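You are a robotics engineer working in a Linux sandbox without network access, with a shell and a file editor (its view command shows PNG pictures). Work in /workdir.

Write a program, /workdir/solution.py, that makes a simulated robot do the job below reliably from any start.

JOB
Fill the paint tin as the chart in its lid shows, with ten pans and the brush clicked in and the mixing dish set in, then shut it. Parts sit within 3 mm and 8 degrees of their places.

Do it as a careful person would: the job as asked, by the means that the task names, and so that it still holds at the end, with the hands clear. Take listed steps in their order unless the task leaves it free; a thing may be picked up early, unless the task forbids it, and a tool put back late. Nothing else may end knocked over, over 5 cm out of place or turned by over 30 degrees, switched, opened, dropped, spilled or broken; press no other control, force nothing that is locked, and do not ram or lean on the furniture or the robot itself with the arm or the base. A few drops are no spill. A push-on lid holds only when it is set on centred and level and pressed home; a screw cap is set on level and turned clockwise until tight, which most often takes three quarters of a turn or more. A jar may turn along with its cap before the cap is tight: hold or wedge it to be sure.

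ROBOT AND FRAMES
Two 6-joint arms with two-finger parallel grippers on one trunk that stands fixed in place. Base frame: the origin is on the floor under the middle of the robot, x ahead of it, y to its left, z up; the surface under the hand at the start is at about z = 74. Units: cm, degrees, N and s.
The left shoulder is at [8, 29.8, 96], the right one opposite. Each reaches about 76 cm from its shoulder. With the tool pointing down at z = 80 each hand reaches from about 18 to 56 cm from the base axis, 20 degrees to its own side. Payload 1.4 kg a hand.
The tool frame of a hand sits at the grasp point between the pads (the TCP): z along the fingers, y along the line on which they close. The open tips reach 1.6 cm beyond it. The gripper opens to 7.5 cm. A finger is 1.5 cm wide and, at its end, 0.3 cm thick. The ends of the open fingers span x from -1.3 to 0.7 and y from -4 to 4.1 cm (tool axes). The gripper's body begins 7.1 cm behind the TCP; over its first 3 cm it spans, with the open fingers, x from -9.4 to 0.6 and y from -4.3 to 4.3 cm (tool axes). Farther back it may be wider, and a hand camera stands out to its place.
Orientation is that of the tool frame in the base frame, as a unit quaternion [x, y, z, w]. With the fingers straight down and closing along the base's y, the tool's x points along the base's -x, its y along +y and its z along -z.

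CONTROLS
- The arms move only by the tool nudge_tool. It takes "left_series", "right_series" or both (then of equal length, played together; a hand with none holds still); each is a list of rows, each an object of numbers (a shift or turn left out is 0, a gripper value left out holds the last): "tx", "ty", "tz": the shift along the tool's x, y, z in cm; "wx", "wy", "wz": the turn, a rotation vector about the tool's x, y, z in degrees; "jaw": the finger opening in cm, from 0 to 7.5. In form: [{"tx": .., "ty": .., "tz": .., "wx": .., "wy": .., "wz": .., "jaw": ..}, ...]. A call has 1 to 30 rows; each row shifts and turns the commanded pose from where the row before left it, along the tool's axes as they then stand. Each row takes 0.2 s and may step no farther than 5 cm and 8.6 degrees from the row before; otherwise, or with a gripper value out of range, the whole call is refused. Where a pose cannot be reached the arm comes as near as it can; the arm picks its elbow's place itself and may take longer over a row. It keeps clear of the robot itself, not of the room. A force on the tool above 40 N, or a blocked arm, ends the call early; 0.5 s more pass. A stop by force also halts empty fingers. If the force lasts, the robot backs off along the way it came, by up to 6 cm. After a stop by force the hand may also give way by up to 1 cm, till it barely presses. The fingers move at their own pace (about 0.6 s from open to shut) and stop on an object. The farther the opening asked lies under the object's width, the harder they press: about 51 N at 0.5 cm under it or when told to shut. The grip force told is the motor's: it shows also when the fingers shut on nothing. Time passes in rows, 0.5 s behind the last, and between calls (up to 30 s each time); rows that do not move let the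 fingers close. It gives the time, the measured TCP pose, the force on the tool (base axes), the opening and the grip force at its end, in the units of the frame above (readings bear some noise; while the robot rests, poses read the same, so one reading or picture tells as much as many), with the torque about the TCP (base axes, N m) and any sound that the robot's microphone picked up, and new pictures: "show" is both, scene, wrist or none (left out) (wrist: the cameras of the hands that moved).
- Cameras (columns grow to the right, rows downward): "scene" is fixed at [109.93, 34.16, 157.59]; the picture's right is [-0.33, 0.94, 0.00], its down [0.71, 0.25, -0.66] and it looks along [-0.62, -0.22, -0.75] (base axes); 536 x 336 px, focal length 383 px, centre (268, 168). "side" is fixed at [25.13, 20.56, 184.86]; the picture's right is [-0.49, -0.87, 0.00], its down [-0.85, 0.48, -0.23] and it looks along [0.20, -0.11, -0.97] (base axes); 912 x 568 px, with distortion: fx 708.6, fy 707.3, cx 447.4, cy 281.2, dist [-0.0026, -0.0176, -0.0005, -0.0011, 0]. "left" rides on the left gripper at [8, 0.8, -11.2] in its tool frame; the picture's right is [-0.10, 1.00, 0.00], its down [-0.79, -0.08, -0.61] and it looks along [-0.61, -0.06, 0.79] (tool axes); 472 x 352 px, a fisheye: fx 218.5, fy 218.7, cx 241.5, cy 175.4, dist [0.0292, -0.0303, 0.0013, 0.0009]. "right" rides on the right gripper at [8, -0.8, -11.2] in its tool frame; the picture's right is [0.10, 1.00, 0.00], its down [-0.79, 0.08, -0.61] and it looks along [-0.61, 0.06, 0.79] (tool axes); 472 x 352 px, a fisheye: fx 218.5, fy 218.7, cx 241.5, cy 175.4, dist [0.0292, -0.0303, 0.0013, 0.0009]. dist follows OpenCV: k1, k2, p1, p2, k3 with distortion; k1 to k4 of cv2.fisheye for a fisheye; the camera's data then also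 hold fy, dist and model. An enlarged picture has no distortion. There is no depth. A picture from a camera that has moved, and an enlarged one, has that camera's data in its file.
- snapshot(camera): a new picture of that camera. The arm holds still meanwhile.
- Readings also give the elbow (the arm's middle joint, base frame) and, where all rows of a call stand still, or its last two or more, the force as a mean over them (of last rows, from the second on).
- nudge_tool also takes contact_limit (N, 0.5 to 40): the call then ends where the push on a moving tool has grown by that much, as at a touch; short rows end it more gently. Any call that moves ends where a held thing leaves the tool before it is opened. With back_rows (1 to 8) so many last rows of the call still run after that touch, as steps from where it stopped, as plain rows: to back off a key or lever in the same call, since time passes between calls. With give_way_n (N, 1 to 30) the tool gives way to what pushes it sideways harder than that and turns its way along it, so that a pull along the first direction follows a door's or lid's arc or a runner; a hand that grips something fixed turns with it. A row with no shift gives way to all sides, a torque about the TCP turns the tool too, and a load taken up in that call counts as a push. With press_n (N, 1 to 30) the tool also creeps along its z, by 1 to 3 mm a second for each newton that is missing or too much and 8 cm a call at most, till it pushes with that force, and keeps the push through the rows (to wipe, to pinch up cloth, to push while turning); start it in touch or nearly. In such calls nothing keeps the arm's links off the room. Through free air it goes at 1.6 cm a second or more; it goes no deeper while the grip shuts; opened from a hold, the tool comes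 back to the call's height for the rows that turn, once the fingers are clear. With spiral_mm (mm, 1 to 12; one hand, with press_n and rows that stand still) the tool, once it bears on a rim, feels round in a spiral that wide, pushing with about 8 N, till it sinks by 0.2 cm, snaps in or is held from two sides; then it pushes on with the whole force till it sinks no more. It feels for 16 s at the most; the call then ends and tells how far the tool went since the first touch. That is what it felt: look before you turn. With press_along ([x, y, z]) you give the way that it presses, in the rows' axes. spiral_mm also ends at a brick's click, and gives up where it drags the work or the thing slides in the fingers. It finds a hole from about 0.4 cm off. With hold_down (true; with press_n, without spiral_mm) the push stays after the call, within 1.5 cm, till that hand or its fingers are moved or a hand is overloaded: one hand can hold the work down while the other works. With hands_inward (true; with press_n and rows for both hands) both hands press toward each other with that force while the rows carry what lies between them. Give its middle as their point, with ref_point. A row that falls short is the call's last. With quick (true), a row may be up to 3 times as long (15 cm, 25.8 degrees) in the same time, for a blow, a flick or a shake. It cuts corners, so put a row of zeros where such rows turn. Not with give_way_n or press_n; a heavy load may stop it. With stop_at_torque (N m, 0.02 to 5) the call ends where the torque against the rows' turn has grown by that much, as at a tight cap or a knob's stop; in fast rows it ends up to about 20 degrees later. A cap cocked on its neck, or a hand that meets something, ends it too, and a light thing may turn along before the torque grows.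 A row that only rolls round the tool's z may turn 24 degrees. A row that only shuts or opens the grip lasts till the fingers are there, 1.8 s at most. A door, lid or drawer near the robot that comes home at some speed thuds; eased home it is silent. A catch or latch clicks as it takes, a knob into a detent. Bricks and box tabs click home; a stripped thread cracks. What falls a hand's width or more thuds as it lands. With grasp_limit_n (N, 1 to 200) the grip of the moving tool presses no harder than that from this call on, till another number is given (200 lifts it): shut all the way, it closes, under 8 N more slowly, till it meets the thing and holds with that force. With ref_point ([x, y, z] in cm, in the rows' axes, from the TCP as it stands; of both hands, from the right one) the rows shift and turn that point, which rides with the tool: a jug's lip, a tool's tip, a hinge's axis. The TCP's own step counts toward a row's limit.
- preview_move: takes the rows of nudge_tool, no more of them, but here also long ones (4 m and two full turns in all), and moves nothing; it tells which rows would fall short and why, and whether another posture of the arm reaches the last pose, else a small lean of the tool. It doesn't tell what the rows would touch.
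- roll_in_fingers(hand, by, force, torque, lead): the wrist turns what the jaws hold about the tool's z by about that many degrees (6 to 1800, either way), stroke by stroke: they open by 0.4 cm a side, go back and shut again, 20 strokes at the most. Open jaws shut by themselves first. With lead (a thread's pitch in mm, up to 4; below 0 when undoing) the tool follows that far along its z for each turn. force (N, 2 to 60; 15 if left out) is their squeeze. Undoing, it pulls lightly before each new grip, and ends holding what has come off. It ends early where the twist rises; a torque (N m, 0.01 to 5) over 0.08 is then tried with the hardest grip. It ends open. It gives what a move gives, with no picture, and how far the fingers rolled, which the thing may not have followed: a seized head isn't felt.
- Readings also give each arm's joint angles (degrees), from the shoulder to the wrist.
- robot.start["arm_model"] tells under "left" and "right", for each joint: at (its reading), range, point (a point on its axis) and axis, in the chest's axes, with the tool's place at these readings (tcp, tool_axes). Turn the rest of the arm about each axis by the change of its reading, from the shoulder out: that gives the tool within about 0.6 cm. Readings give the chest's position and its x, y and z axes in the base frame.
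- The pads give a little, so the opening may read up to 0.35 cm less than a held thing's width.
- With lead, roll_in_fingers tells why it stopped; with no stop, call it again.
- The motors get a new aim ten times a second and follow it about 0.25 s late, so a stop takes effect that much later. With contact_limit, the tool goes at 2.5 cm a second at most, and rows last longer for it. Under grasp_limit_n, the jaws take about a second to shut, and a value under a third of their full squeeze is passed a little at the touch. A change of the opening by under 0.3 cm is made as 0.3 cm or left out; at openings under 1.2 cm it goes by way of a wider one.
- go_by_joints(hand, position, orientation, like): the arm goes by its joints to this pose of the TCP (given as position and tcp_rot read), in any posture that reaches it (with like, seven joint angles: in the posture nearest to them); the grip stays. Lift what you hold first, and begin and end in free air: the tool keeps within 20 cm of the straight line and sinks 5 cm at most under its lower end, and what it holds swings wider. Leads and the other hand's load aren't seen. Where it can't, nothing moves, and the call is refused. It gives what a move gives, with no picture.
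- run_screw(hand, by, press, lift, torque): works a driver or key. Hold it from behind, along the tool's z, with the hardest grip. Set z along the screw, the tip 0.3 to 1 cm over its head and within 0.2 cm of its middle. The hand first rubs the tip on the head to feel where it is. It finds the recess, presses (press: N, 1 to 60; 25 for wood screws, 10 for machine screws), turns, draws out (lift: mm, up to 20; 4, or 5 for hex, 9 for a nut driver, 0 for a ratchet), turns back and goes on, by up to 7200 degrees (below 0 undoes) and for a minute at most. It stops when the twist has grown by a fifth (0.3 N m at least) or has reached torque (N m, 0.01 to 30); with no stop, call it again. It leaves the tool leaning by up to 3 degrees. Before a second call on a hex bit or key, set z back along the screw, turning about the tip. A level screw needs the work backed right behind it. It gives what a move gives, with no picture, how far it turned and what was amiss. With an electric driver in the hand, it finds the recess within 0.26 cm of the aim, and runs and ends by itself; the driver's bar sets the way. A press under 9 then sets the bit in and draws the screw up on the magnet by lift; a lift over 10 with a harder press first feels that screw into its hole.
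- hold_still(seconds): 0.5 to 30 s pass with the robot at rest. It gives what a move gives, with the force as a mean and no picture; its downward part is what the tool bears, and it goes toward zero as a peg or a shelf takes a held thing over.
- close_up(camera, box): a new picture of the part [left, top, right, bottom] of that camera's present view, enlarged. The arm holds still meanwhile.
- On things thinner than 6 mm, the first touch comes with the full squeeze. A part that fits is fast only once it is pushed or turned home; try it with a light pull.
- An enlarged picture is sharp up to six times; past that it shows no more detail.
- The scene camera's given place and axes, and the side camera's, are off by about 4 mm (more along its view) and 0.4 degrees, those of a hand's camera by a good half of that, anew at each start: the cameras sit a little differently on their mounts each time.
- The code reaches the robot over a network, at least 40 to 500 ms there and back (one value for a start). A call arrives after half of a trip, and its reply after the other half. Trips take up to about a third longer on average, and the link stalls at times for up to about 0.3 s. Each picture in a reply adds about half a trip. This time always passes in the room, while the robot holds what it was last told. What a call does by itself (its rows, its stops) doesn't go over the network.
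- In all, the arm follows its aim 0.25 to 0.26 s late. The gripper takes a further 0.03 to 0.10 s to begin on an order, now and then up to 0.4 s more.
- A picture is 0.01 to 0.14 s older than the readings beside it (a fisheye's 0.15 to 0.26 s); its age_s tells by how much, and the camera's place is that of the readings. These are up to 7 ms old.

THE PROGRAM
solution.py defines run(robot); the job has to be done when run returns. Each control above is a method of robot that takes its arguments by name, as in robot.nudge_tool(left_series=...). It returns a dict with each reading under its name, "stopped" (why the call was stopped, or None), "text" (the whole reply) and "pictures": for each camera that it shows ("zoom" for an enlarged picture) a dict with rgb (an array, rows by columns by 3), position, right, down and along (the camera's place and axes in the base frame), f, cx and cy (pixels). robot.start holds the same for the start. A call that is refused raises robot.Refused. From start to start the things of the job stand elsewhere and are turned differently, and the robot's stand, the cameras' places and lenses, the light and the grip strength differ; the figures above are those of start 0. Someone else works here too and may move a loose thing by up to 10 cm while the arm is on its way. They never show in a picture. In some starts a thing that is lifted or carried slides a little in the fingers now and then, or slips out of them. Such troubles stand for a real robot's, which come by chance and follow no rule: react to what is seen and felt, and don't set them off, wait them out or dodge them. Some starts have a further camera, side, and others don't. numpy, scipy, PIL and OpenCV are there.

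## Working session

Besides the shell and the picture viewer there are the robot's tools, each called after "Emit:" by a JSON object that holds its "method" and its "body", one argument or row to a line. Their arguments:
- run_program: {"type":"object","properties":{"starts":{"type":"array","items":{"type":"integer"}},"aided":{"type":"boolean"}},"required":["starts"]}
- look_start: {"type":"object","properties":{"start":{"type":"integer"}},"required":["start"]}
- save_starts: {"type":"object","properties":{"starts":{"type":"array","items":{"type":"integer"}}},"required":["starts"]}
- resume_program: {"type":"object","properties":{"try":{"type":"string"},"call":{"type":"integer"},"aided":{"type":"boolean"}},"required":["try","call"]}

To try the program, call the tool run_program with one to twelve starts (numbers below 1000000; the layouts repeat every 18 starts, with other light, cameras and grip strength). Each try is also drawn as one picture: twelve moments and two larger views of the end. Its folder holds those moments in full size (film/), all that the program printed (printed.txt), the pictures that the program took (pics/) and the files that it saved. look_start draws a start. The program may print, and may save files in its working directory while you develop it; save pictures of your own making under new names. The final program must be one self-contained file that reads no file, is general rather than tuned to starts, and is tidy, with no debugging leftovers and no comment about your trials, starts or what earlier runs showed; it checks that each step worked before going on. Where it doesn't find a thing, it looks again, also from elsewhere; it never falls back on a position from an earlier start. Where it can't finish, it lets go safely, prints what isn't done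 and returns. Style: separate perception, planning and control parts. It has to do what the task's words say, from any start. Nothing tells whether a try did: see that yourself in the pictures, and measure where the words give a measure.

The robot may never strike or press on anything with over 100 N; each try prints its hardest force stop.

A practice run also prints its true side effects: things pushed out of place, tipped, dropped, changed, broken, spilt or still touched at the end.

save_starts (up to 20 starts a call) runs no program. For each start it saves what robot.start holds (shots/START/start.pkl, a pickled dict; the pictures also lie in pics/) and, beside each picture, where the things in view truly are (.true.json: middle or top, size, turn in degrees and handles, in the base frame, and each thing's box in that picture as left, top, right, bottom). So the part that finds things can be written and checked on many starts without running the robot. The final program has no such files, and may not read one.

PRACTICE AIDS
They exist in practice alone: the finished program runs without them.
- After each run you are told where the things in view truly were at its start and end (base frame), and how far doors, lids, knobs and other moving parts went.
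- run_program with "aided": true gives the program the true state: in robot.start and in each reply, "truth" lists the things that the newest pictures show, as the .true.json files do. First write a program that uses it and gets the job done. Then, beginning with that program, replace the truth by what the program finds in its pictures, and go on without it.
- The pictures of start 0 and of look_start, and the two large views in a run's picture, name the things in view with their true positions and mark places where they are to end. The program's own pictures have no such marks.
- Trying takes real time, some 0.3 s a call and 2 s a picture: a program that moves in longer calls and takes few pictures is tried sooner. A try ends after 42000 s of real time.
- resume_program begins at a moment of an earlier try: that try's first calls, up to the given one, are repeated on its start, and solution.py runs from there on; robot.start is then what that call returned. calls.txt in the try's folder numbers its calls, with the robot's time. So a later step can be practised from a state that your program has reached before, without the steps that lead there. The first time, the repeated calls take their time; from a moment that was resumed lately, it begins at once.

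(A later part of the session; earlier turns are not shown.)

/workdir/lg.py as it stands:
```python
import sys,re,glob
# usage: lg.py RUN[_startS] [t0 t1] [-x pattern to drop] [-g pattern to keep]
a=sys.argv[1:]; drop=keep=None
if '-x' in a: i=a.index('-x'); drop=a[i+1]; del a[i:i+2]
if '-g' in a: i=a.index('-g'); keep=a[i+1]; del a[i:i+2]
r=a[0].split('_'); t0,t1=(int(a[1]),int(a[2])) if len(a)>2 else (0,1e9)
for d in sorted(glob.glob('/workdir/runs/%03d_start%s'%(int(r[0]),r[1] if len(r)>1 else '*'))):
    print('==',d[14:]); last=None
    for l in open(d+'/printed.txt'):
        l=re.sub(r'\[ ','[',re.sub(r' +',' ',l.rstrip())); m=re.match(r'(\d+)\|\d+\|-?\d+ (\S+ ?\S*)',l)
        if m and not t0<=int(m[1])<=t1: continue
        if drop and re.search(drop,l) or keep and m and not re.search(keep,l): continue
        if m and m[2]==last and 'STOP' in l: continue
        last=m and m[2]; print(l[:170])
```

```bash
cd /workdir && grep -l spiral runs/*/calls.txt; ls runs/025_start2; head -5 runs/025_start2/calls.txt; python3 lg.py 25 -g 'sunk|press|DONE|seated|PART|heard|STOP' | cut -c1-150 | head -120
```

```text
calls.txt
film
film.png
log.pkl
pics
printed.txt
solution.py
1 3.5 s nudge_tool
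2 4.4 s go_by_joints
3 6.7 s nudge_tool
4 7.6 s go_by_joints
5 9.3 s nudge_tool
== 025_start2
48|49|24 PART yellow
62|57|26 PART yellow
69|65|30 PART yellow
135|108|49 sunk 0.04 0.14 [-1. 1.5 2. ] ()
136|109|49 press 6 [-1.4 0.6 5.1] ()
138|110|49 press 12 [-1.7 2. 12.9] ()
139|111|49 press 18 [-1.6 1.8 19.9] ()
141|112|49 press 24 [-0.5 1.5 25.4] ()
146|118|51 seated yellow (1.00 [0.61 -0.13 -0.59 0.88 -5.44 0.95])
150|126|57 PART yellow
186|150|67 sunk 0.04 0.14 [-4.3 2. 2.8] ()
188|151|67 press 6 [-2.9 0.8 4.4] ()
189|152|67 press 12 [-2.9 1.7 12.8] ()
191|153|67 press 18 [-2.7 2.1 20.5] ()
192|154|67 press 24 [-1.2 0.8 24.9] ()
198|160|69 seated yellow (0.98 [0.15 -0.14 0.26 0.02 -0.03 -0.79])
198|160|69 DONE yellow False
198|160|69 PART orange
262|195|75 PART orange
314|230|88 sunk 0.03 0.17 [-5.9 -6.5 3.3] ()
316|231|88 press 6 [-4.2 -6.2 7.1] ()
317|232|88 press 12 [-2.5 -2.2 13.4] ()
319|233|88 press 18 [-1.7 0.6 19.6] ()
320|234|88 press 24 [-3.4 -1.8 26. ] ()
326|240|90 seated orange (0.65 [-0.27 0.12 0.2 0.79 -0.61 1.4 ])
326|240|90 DONE orange False
326|240|90 PART red
383|273|96 PART red
433|303|103 PART red
473|330|108 PART red
515|358|113 PART red
555|385|118 PART red
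593|411|123 PART pink
643|435|129 STOP nudge_tool None (left hand out of reach, approached as far as the arm can: row 14 (row 14: joint 6 at its end (1 is at the shoulder);
666|459|130 sunk 10.27 0.67 [-4.6 0.4 2.1] ()
695|477|136 sunk 0.06 0.20 [-5.6 3.1 2.9] ()
697|478|136 press 6 [-3.4 1.6 6.1] ()
699|479|136 press 12 [-0.6 0.7 12.5] ()
700|480|136 press 18 [-2.7 2. 19.2] ()
702|481|136 press 24 [-1.8 1.8 24.9] (heard: snap)
707|487|138 seated pink (1.00 [-0.24 -0.14 0.97 -0.55 5.71 -0.47])
707|487|138 DONE pink True
707|487|138 PART purple
727|499|142 PART purple
738|507|145 PART purple
753|517|148 PART purple
764|525|151 PART purple
775|533|154 PART purple
785|541|157 PART blue
833|572|168 sunk 0.04 0.23 [-1.7 -0.7 2.9] ()
835|573|168 press 6 [-2.2 -1. 5.6] ()
836|574|168 press 12 [-4.5 -3.8 13.1] ()
838|575|168 press 18 [-3. -3.3 20.2] ()
839|576|168 press 24 [-3.4 -3.2 24.8] ()
845|582|170 seated blue (0.97 [0.06 0.1 0.23 1.04 0.04 1.4 ])
845|582|170 DONE blue False
845|582|170 PART teal
891|614|183 sunk 0.05 0.20 [-3.8 -3.9 2.9] ()
893|615|183 press 6 [-3.1 -2.8 7.9] ()
895|616|183 press 12 [-1.1 -0.1 13. ] ()
896|617|183 press 18 [-2.1 -1.3 20.3] ()
898|618|183 press 24 [-2.9 -2.6 24.2] ()
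903|624|185 seated teal (0.98 [0.28 0.06 0.27 0.48 -13.01 0.55])
919|646|203 PART teal
1092|729|220 PART teal
1106|737|223 PART teal
1130|751|226 PART teal
1138|757|228 PART teal
1154|768|231 PART green
1163|778|237 PART green
1200|800|241 PART green
1267|835|250 sunk 0.08 0.17 [-4.1 3.4 2.9] ()
1269|836|250 press 6 [-1. 1.6 8.1] ()
1270|837|250 press 12 [-3.2 3.5 13.3] ()
1272|838|250 press 18 [-1.3 0.3 18.7] (heard: snap)
1278|844|252 seated green (0.98 [-0.2 0.03 0.66 -0.8 3.09 0.1 ])
1278|844|252 DONE green True
1278|844|252 PART brown
1314|870|262 sunk 0.17 0.42 [-3.6 -2.9 3.8] ()
1346|895|275 sunk 0.17 0.39 [-3.8 -2.8 4.7] ()
1384|917|282 sunk 0.17 0.42 [-2. -0.4 3. ] ()
1411|938|293 sunk 0.16 0.40 [-4.3 -2.9 4.5] ()
1431|953|300 sunk 0.28 0.38 [-2.8 -1.4 3.8] ()
1453|969|307 sunk 0.09 0.17 [-1.2 -0.4 3.3] ()
1455|970|307 press 6 [-3.2 -2.7 7.6] ()
1457|971|307 press 12 [-2.5 -1.3 12.7] ()
1458|972|307 press 18 [-2.4 -0.5 19.3] (heard: snap)
1463|978|309 seated brown (1.00 [-0.61 -0.05 1.3 0.88 7.25 -0.06])
1481|1007|334 PART brown
1523|1028|341 PART brown
1542|1039|345 PART brown
1554|1048|349 PART brown
1571|1060|354 PART brown
1582|1069|358 PART black
1614|1091|367 sunk 0.06 0.15 [-1.7 2.3 3.4] ()
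1616|1092|367 press 6 [-5.2 4.2 7.1] ()
1617|1093|367 press 12 [-1.9 1.2 13.2] ()
1619|1094|367 press 18 [-1.4 1. 20.5] ()
1620|1095|367 press 24 [-0.8 0.7 25.9] (heard: snap)
1626|1101|369 seated black (1.00 [0.08 -0.12 0.11 -0.24 0.26 0.77])
1626|1101|369 DONE black True
1626|1101|369 PART dish
1667|1124|376 sunk 0.03 -0.06 [-4.6 2.9 2.8] ()
1669|1125|376 press 6 [-2.2 2.2 5.9] ()
1674|1131|378 seated dish (0.90 [0.18 -0.16 0.02 -0.36 -0.43 0.07])
1674|1131|378 DONE dish False
1674|1131|378 PART brush
```

```bash
cd /workdir && python3 lg.py 25 -g 'sunk|see tin|DONE' | cut -c1-150 | grep -B1 -A1 sunk | head -70
```

```text
135|108|49 see tin (1.00 209 [-0.19 -0.09 -0.01 0.1 0.12 -0.47] [-0.16])
135|108|49 sunk 0.04 0.14 [-1. 1.5 2. ] ()
146|117|50 see tin (1.00 276 [-0.27 0.16 0.12 0.16 0.17 -0.14] [-0.12])
--
186|150|67 see tin (1.00 211 [-0.05 -0.08 -0.04 0.2 -0.13 -0.12] [-0.17])
186|150|67 sunk 0.04 0.14 [-4.3 2. 2.8] ()
198|159|68 see tin (1.00 280 [-0.36 0.18 0.07 0.11 0.44 -0.16] [0.06])
--
314|230|88 see tin (0.99 261 [-0.18 0.02 -0.01 -0.18 -0.01 0.12] [-0.3])
314|230|88 sunk 0.03 0.17 [-5.9 -6.5 3.3] ()
326|239|89 see tin (1.00 291 [0.13 0.06 0.17 -0.11 0.05 0.21] [-0.22])
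--
666|459|130 see tin (0.88 263 [0.31 -0.28 0.24 -2.25 0.05 0.09] [0.81])
666|459|130 sunk 10.27 0.67 [-4.6 0.4 2.1] ()
674|464|131 see tin (0.97 404 [-0.03 0.31 0.17 2.27 -0.44 -0.5 ] [0.98])
--
695|477|136 see tin (0.95 359 [-0.13 -0.11 0.01 0.21 0.15 -0.2 ] [0.53])
695|477|136 sunk 0.06 0.20 [-5.6 3.1 2.9] ()
707|486|137 see tin (0.96 382 [-0.33 0.08 0.24 -0.02 0.21 0.02] [0.88])
--
833|572|168 see tin (1.00 227 [-0.12 -0. -0.09 0.7 0.1 0.33] [-0.22])
833|572|168 sunk 0.04 0.23 [-1.7 -0.7 2.9] ()
845|581|169 see tin (1.00 251 [0.04 0.04 0.22 -0.89 0.08 0.13] [0.56])
--
891|614|183 see tin (0.97 290 [-0.13 0.05 -0.03 0.05 0.04 0.06] [0.38])
891|614|183 sunk 0.05 0.20 [-3.8 -3.9 2.9] ()
903|623|184 see tin (1.00 325 [0.2 0. 0.15 -0.25 0.05 0.22] [0.39])
--
1267|835|250 see tin (1.00 281 [-0.05 -0.07 -0. 0.15 -0.08 -0.25] [0.41])
1267|835|250 sunk 0.08 0.17 [-4.1 3.4 2.9] ()
1278|843|251 see tin (0.99 343 [-0.27 0.29 0.14 0.22 0.31 -0.07] [0.44])
--
1314|870|262 see tin (1.00 335 [-0.15 -0.01 -0.08 -0.07 0.07 0.08] [0.44])
1314|870|262 sunk 0.17 0.42 [-3.6 -2.9 3.8] ()
1320|875|264 see tin (1.00 343 [0.19 0.02 0.07 0.07 -0.13 -0.11] [0.44])
--
1346|895|275 see tin (1.00 333 [-0.13 0.02 -0.02 -0.12 0.04 0.1 ] [0.42])
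1346|895|275 sunk 0.17 0.39 [-3.8 -2.8 4.7] ()
1353|900|277 see tin (0.99 350 [0.22 -0.02 0.03 0.05 -0.04 -0.17] [0.48])
--
1384|917|282 see tin (1.00 337 [-0.14 -0.01 -0.04 0.02 0.02 0.1 ] [0.36])
1384|917|282 sunk 0.17 0.42 [-2. -0.4 3. ] ()
1390|922|284 see tin (1.00 348 [0.17 -0.02 0.05 -0.1 -0.03 -0.13] [0.49])
--
1411|938|293 see tin (0.99 336 [-0.14 -0.03 -0.03 -0.14 0.07 0.1 ] [0.52])
1411|938|293 sunk 0.16 0.40 [-4.3 -2.9 4.5] ()
1417|943|295 see tin (1.00 345 [0.15 -0. 0.06 0.15 -0.08 -0.09] [0.43])
--
1431|953|300 see tin (0.99 336 [0.1 -0.07 -0.04 -0.15 -0.1 1.13] [0.53])
1431|953|300 sunk 0.28 0.38 [-2.8 -1.4 3.8] ()
1437|958|302 see tin (1.00 346 [0.17 0. 0.03 0.05 -0.06 -0.12] [0.48])
--
1453|969|307 see tin (0.99 334 [-0.07 -0.05 -0.03 -0.03 -0.01 0.52] [0.47])
1453|969|307 sunk 0.09 0.17 [-1.2 -0.4 3.3] ()
1463|977|308 see tin (1.00 376 [0.21 -0.03 0.18 0.14 -0.06 0.1 ] [0.11])
--
1614|1091|367 see tin (1.00 252 [-0.12 -0.04 0.01 -0.13 0.06 -0.23] [0.5])
1614|1091|367 sunk 0.06 0.15 [-1.7 2.3 3.4] ()
1626|1100|368 see tin (0.99 284 [-0.3 0.16 0.23 0.49 -0.02 -0.24] [0.13])
--
1667|1124|376 see tin (0.84 148 [-0.07 -0.06 0.1 -0.43 0.17 -0.08] [1.44])
1667|1124|376 sunk 0.03 -0.06 [-4.6 2.9 2.8] ()
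1674|1130|377 see tin (0.90 182 [-0.3 0.15 0.06 1.45 0.13 -0.07] [-0.26])
```

```bash
cd /workdir && python3 lg.py 25 919 1165 | cut -c1-170 | head -90
```

```text
== 025_start2
919|639|196 see tin (1.00 223 [-0.07 1.21 0.43 0.61 0.85 0.33] [-0.53])
919|641|198 spot [40.89 -6.99 75.2 ] 4.47 ()
919|642|199 spot [33.39 -2.19 75.2 ] 2.69 ((blue 0.77) (teal 0.64))
919|643|200 spot [26.19 2.01 75.2 ] 2.56 ()
919|644|201 spot [41.49 -0.09 75.2 ] 2.08 ((blue 0.65))
919|646|203 spot [47.81 13.74 75.2 ] 3.43 ((teal 0.77) (orange 0.75) (pink 0.67) (blank 0.72))
919|646|203 PART teal
937|651|204 hover teal ((orange 0.98) (blue 0.96) (teal 0.96) (yellow 0.95) (pink 0.76) (blank 0.80) (blank 0.78) (blank 0.74)) [1.79 2.68 -1.34 -9.56 -3.12 177.27]
937|652|205 see tin None
937|652|205 plan 12.47 -10 0 1.90 False
944|655|206 hover teal ((teal 0.99) (blue 0.98) (blank 0.86) (blank 0.83) (blank 0.80) (blank 0.78)) [0.37 -0.28 0.16 -0.22 -1.47 -0.34]
944|656|207 see tin None
944|656|207 plan 7.25 4 0 1.90 False
949|658|208 take (0.88 12.40 [-0.16 0.32 -1.48 -0.12 -0.15 0.38])
969|667|209 take (0.82 6.90 [-0.25 0.63 -0.81 -6.1 0.22 0.09])
990|676|210 take (0.87 5.15 [-0.41 0.42 -0.59 -0.64 -0.58 -0.71])
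1010|685|211 take (0.85 4.90 [-0.34 0.41 -0.57 -0.2 -0.74 -0.28])
1031|694|212 take (0.84 5.53 [-0.2 0.37 -0.65 -1.35 -0.47 -0.38])
1032|695|212 gripped 1.77
1087|725|220 set down [35.43 -1.85 75.74] [-4.1 3.5 9.2]
1092|729|220 PART teal
1097|732|221 hover teal ((blue 0.95) (teal 0.82) (blank 0.78) (blank 0.77)) [-0.67 0.41 -0.13 -1.52 -5.08 -0.8 ]
1097|732|221 plan 0.14 4 0.00 3.00 True
1101|734|222 take (0.72 6.85 [0.2 0.86 -0.84 -0.53 3.29 0.13])
1104|736|223 take None
1106|737|223 PART teal
1108|740|224 hover teal ((blue 0.89) (teal 0.78) (blank 0.76)) [-0.08 -0.07 -0.12 0.46 -0.06 -0.17]
1108|740|224 plan 0.03 4 0.00 3.00 True
1112|742|225 take (0.65 2.17 [-0.31 0.29 -0.24 -1.65 -2.13 -0.63])
1125|748|226 take (0.67 0.85 [0.05 0.19 -0.11 0.11 0.54 0.09])
1127|749|226 gripped 0.00
1130|751|226 PART teal
1132|754|227 hover teal ((blue 0.98) (teal 0.84) (blank 0.75) (blank 0.75)) [-0.16 0.32 -0.01 -0.05 -0.5 -1.92]
1132|754|227 plan 0.05 4 0.00 3.00 True
1136|756|228 take None
1138|757|228 PART teal
1140|760|229 hover teal ((blue 0.92) (teal 0.89) (blank 0.78)) [0.1 0.14 -0.07 0.25 -0.12 0.22]
1140|760|229 plan 0.02 4 0.00 3.00 True
1144|762|230 take (0.62 5.99 [-0.31 0.18 -0.7 -0.84 -3.34 -0.51])
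1150|765|231 take (0.64 0.49 [0.03 0.08 -0.06 -0.56 0.37 -0.32])
1152|766|231 gripped 0.00
1154|768|231 PART green
1159|771|232 hover green () None
1163|774|233 see tin (1.00 95 [-7.15 -6.9 -1.29 -0.73 0.24 -6.18] [-0.36])
1163|776|235 spot [82.65 12.6 75.2 ] 11.89 ()
1163|777|236 spot [69.75 17.4 75.2 ] 7.31 ((green 1.00))
1163|778|237 PART green
```

```bash
cd /workdir; ls runs/022_start2 runs/022_start2/film runs/022_start2/pics | head -60; cat e_lid.py; cat t18.py
```

```text
runs/022_start2:
calls.txt
film
film.png
pics
printed.txt
solution.py

runs/022_start2/film:
00_0s.png
01_7s.png
02_15s.png
03_29s.png
04_30s.png
05_35s.png
06_35s.png
07_43s.png
08_48s.png
09_57s.png
10_63s.png
11_63s.png

runs/022_start2/pics:
000_left.json
000_left.png
000_right.json
000_right.png
000_scene.json
000_scene.png
000_side.json
000_side.png
006_left.json
006_left.png
007_zoom.json
007_zoom.png
011_left.json
011_left.png
013_left.json
013_left.png
016_left.json
016_left.png
019_left.json
019_left.png
019_scene.json
019_scene.png
021_left.json
021_left.png
024_left.json
024_left.png
024_scene.json
024_scene.png
027_left.json
027_left.png
030_left.json
030_left.png
032_left.json
032_left.png
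035_left.json
035_left.png
038_left.json
def run(robot):
    a=Hand(robot,'left')
    tr={t['name']:t for t in robot.start['truth']}
    t=tr['paint tin']; tin=pose(turn([0,0,t['yaw']]),np.array(t['centre'])-[0,0,.6])
    a.travel(pose(hand_turn(0,10),[30,30,90]),jaw=3.4); a.calibrate()
    def state(tag,show='wrist'):
        r=robot.nudge_tool(left_series=[{}],show=show); a._note(r); T={t['name']:t for t in r['truth']}
        print(tag,round(180-T.get('paint tin lid',{}).get('now',999),1),[T.get('paint tin',{}).get(k) for k in('centre','yaw','tilt')],a.jaw,r['left_gripper_force'],a.sounds)
    def pinch(G,force):
        nonlocal tin
        a.travel(shift(z=6)@tin@G,jaw=2.4)
        f=find_tin(a.look(),tin,3); tin=f.pose@lid_frame(f.extra[0]); aim=shift(z=.3)@tin@G
        for k in range(10):
            dq=a.land(aim,2.5); a.lag-=dq/(k+1)
            f=find_tin(a.look(),tin,1); lid=f.pose@lid_frame(f.extra[0]); e=step_between(lid@G,a.tool); e[:3]=(lid@G)[:3,:3]@e[:3]
            if e[2]<.25 and f.share>.8 and length(e[:2])<.4: tin=lid; break
            if k==0: tin=lid; aim=shift(z=.2)@tin@G
        a.grip(0,grasp_limit_n=force); state('gripped')
    for x,y,tl in ((5.8,0,0),(5.8,0,20),(5,12,0),(5,12,20)):
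        G=shift(x,y,.2)@pose(hand_turn(0,tl))@shift(z=-1.6)
        if a.kin.strain(tin@G)>9: print('no'); continue
        a.travel(shift(z=6)@tin@G,jaw=1.5); tin=find_tin(a.look(),tin,3).pose
        a.land(shift(z=-.5)@tin@G,3); f=find_tin(a.look(),tin,1); F=f.pose@lid_frame(f.extra[0]*(y>6))
        print('touch',x,y,tl,f.share,apply(inverse(F)@a.tool,[[0,0,1.6],[.6,0,1.6],[-.6,0,1.6]])[:,2])
        a.glide(shift(z=6)@a.command)
    Gs=lambda al,rho:lid_frame(al)@shift(-8.75,11,.9)@spin(z=-90)@pose(hand_turn(0,rho))@shift(-.3,0,-1.35)
    for last in (84,92,98,104):
        rho=lambda al:np.interp(al,(0,last-10,last),(25,last-32,last-30))
        pinch(Gs(0,25),6)
        a.follow([tin@Gs(al,rho(al)) for al in np.linspace(0,last,30)[1:]]); print(a.reply['stopped'],step_between(tin@Gs(last,rho(last)),a.tool),a.lag); state(last,'both')
        a.grip(1.6); state('open'); robot.hold_still(seconds=2); state('later','both')
        if a.reply['truth'] and [t for t in a.reply['truth'] if t['name']=='paint tin lid'][0]['now']<170: break
from dev import *
st=pickle.load(open('shots/3/start.pkl','rb'))
K={h:Kinematics(st,h) for h in('left','right')}
HP=np.array([[x,y,-7.1] for x in(-9.4,.6) for y in(-4.3,4.3)]+[[10,y,z] for y in(-3,3) for z in(-10,-14)]+[[13,0,-16.6]])
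A=np.arange(0,151,5); R=np.arange(-45,81,5)
LF=np.array([lid_frame(a) for a in A]); RF=np.array([pose(hand_turn(0,r))@shift(-.3,0,-1.35) for r in R])
def reach(k,tin,F,rmax,rmin):
    L=LF[:,None]@F@RF[None]
    pts=np.einsum('abij,nj->abni',L[...,:3,:3],HP)+L[...,None,:3,3]
    ok=(pts[...,2].min(-1)>1.8)&np.isfinite(k.strain(tin@L))&(R<=rmax)&(R>=rmin); Q=k.solve(tin@L)
    live=ok[0]&(abs(R)<=35)
    if not live.any(): return -1
    near=abs(R[:,None]-R[None])<=10
    for i in range(1,len(A)):
        step=near&(abs(Q[i][:,None]-Q[i-1][None]).max(-1)<20)
        live=ok[i]&(step&live[None]).any(1)
        if not live.any(): return A[i-1]
    return A[-1]
def cands():
    for x in(-8.75,8.75):
        for y,a,b in((10,80,45),(12,78,42),(15,65,30)):
            yield f's{x:+.0f},{y}',shift(x,y,.9)@spin(z=-90),a,-35
            yield f'S{x:+.0f},{y}',shift(x,y,.9)@spin(z=90),40,-b
    for x,f in((0,0),(3,0),(0,180),(-3,180)): yield f'f{x},{f}',shift(x,17.55,.9)@spin(z=f),78,-40
def best(tin): return sorted([(int(reach(k,tin,*c[1:])),h[0]+c[0]) for h,k in K.items() for c in cands()])[::-1]
if __name__=='__main__':
  for s in range(18):
    t=truth(s)['paint tin']; tin=pose(turn([0,0,t['yaw']]),np.array(t['centre'])-[0,0,.6])
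    b=best(tin); out=f'{s:2d} {t["yaw"]:5.0f} {b[:3]}'
    if b[0][0]<120:
        out+=str(max((best(shift(4.5*np.cos(a),4.5*np.sin(a))@tin@spin(z=z))[0],z,round(a,1)) for z in(-25,25) for a in(2.4,3.14,3.9)))
    print(out)
```

View /workdir/runs/022_start2/film.png

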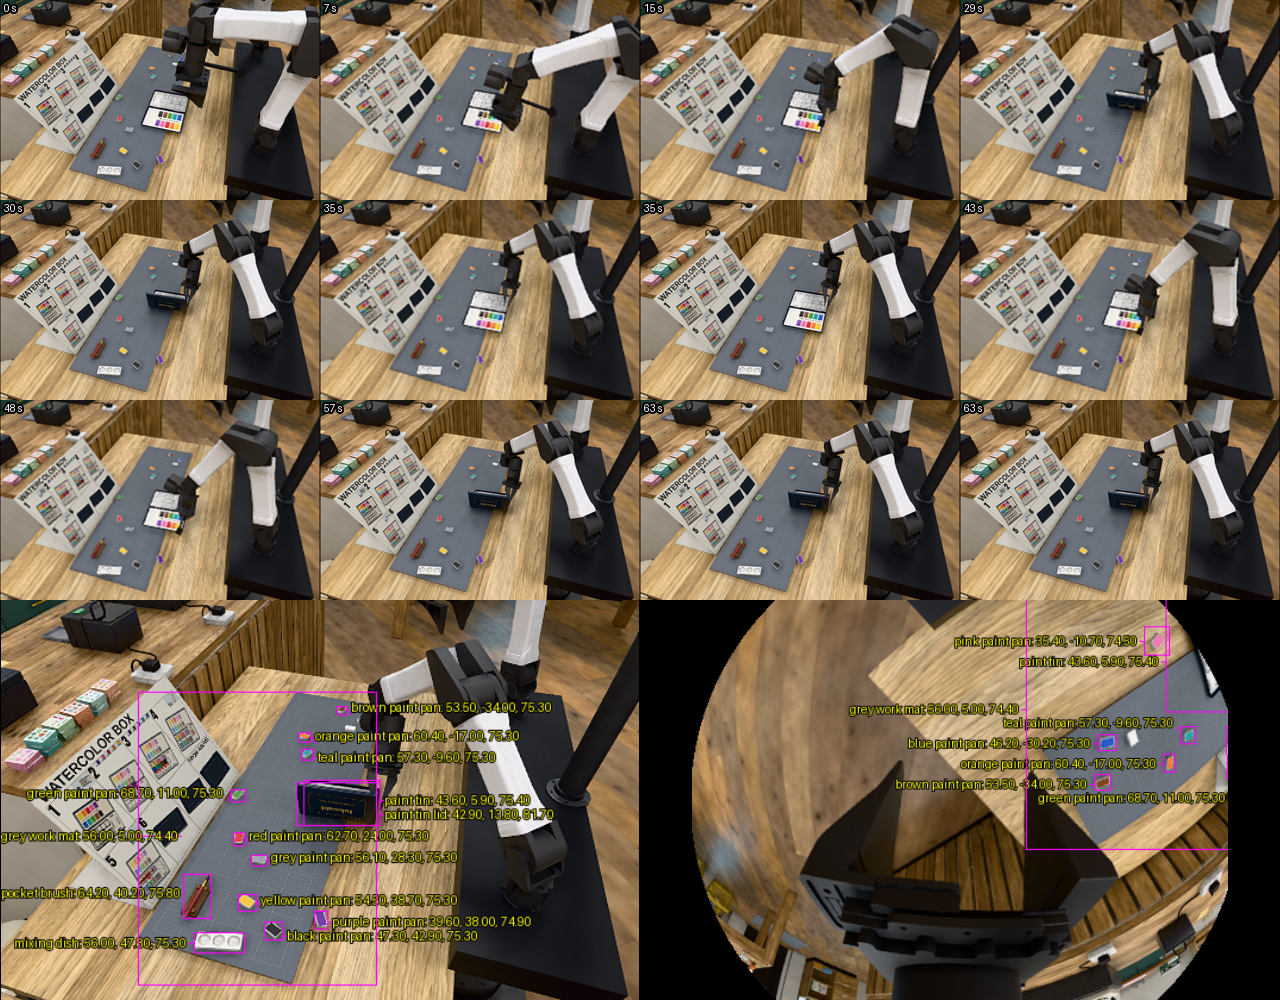

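```bash
cd /workdir && ls start0 start0/pics shots/2 shots/2/pics; cat shots/2/pics/000_left.true.json | head -c 2500
```

```text
shots/2:
pics
start.pkl

shots/2/pics:
000_left.json
000_left.png
000_left.true.json
000_right.json
000_right.png
000_right.true.json
000_scene.json
000_scene.png
000_scene.true.json
000_side.json
000_side.png
000_side.true.json

start0:
pics

start0/pics:
000_left.json
000_left.png
000_right.json
000_right.png
000_scene.json
000_scene.png
000_side.json
000_side.png
{"time_s": 0.0, "things": [{"name": "paint tin", "centre": [44.2, 6.5, 75.4], "size": [17.8, 11.8, 1.3], "yaw": 2.0, "tilt": 0, "foot_top_z": [74.8, 76.1], "box": [111, 114, 177, 191]}, {"name": "mixing dish", "centre": [56.0, 47.8, 75.3], "size": [3.0, 8.4, 1.1], "yaw": -77.0, "tilt": 0, "foot_top_z": [74.8, 75.9], "box": [329, 172, 342, 193]}, {"name": "yellow paint pan", "centre": [54.5, 38.7, 75.3], "size": [1.9, 3.0, 1.0], "yaw": 72.0, "tilt": 0, "foot_top_z": [74.8, 75.8]}, {"name": "orange paint pan", "centre": [60.4, -17.0, 75.3], "size": [1.9, 3.0, 1.0], "yaw": -104.0, "tilt": 0, "foot_top_z": [74.8, 75.8], "box": [97, 202, 106, 213]}, {"name": "red paint pan", "centre": [62.7, 24.0, 75.3], "size": [1.9, 3.0, 1.0], "yaw": 17.0, "tilt": 0, "foot_top_z": [74.8, 75.8], "box": [232, 206, 247, 217]}, {"name": "pink paint pan", "centre": [35.4, -10.7, 74.5], "size": [1.9, 3.0, 1.0], "yaw": 15.0, "tilt": 0, "foot_top_z": [74.0, 75.0], "box": [73, 122, 87, 136]}, {"name": "purple paint pan", "centre": [39.6, 38.0, 74.9], "size": [1.9, 3.0, 1.0], "yaw": -145.0, "tilt": 17, "foot_top_z": [74.0, 75.9], "box": [294, 117, 312, 134]}, {"name": "blue paint pan", "centre": [46.2, -30.2, 75.3], "size": [1.9, 3.0, 1.0], "yaw": 160.0, "tilt": 0, "foot_top_z": [74.8, 75.8], "box": [47, 169,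 56, 177]}, {"name": "teal paint pan", "centre": [57.3, -9.6, 75.3], "size": [1.9, 3.0, 1.0], "yaw": -15.0, "tilt": 0, "foot_top_z": [74.8, 75.8], "box": [111, 195, 122, 205]}, {"name": "green paint pan", "centre": [68.7, 11.0, 75.3], "size": [1.9, 3.0, 1.0], "yaw": -16.0, "tilt": 0, "foot_top_z": [74.8, 75.8], "box": [190, 222, 201, 231]}, {"name": "brown paint pan", "centre": [53.5, -34.0, 75.3], "size": [1.9, 3.0, 1.0], "yaw": 166.0, "tilt": 0, "foot_top_z": [74.8, 75.8], "box": [52, 188, 61, 195]}, {"name": "black paint pan", "centre": [47.3, 42.9, 75.3], "size": [1.9, 3.0, 1.0], "yaw": -113.0, "tilt": 0, "foot_top_z": [74.8, 75.8], "box": [315, 150, 330, 166]}, {"name": "pocket brush", "centre": [64.2, 40.2, 75.8], "size": [10.4, 0.9, 0.9], "yaw": -90.0, "tilt": 0, "foot_top_z": [75.4, 76.3]}, {"name": "paint tin lid", "centre": [43.8, 18.3, 75.4], "moves": "turns", "axis": [-1.0, -0.04, 0.0], "pivot": [44.0, 12.4, 76.1], "now": 180.0, "shut_open": [0.0, 180.0], "box": [163, 106, 238, 187]}, {"name": "white paint pan", "centre": [48.6, -24.8, 75.3], "size": [1.9, 3.0, 1.0], "yaw": -91.0, "tilt": 0, "foot_top_z": [74.8, 75.8], "box": [61, 173, 71, 184]}, {"name": "grey paint pa
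```

Emit:
{"method": "look_start", "body": {
  "start": 1
}}

```text
clock: 0.0
left_position: [25.33, 30.23, 102.67]
left_tcp_rot: [0.008, 1.0, 0.0, 0.003]
left_contact_force: [0.1, -0.5, 0.2]
left_moment: [0.02, -0.02, 0.04]
left_grip_width: 7.51
left_gripper_force: 0.1
left_joint angles: [-0.3, -7.1, 0.0, 100.5, 86.2, 90.0, -1.2]
left_elbow: [4.69, 29.99, 122.21]
right_position: [26.88, 3.56, 96.26]
right_tcp_rot: [-0.007, 1.0, 0.002, -0.001]
right_contact_force: [0.0, 0.6, 0.2]
right_moment: [-0.03, 0.0, 0.02]
right_grip_width: 7.51
right_gripper_force: 0.1
right_joint angles: [53.0, 34.4, 0.0, 63.7, 81.8, 89.8, 52.2]
right_elbow: [16.2, -16.51, 117.79]
chest position: [-0.0, -0.01, 95.99]
chest axes: [[1.0, 0.0, 0.0], [0.0, 1.0, 0.0], [0.0, 0.0, 1.0]]
pictures: runs/026_start1/pics/000_scene.png, runs/026_start1/pics/000_right.png, runs/026_start1/pics/000_left.png, runs/026_start1/pics/000_side.png
```

```bash
cd /workdir && python3 -c "
import cv2
a=cv2.imread('runs/026_start1/pics/000_left.png'); print(a.shape)
b=cv2.imread('runs/025_start2/film.png'); print(b.shape)
cv2.imwrite('v/m.png',cv2.vconcat([cv2.resize(a,(1280,int(a.shape[0]*1280/a.shape[1])))[100:700],b[600:]]))
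"
```

```text
(352, 472, 3)
(1000, 1280, 3)
```

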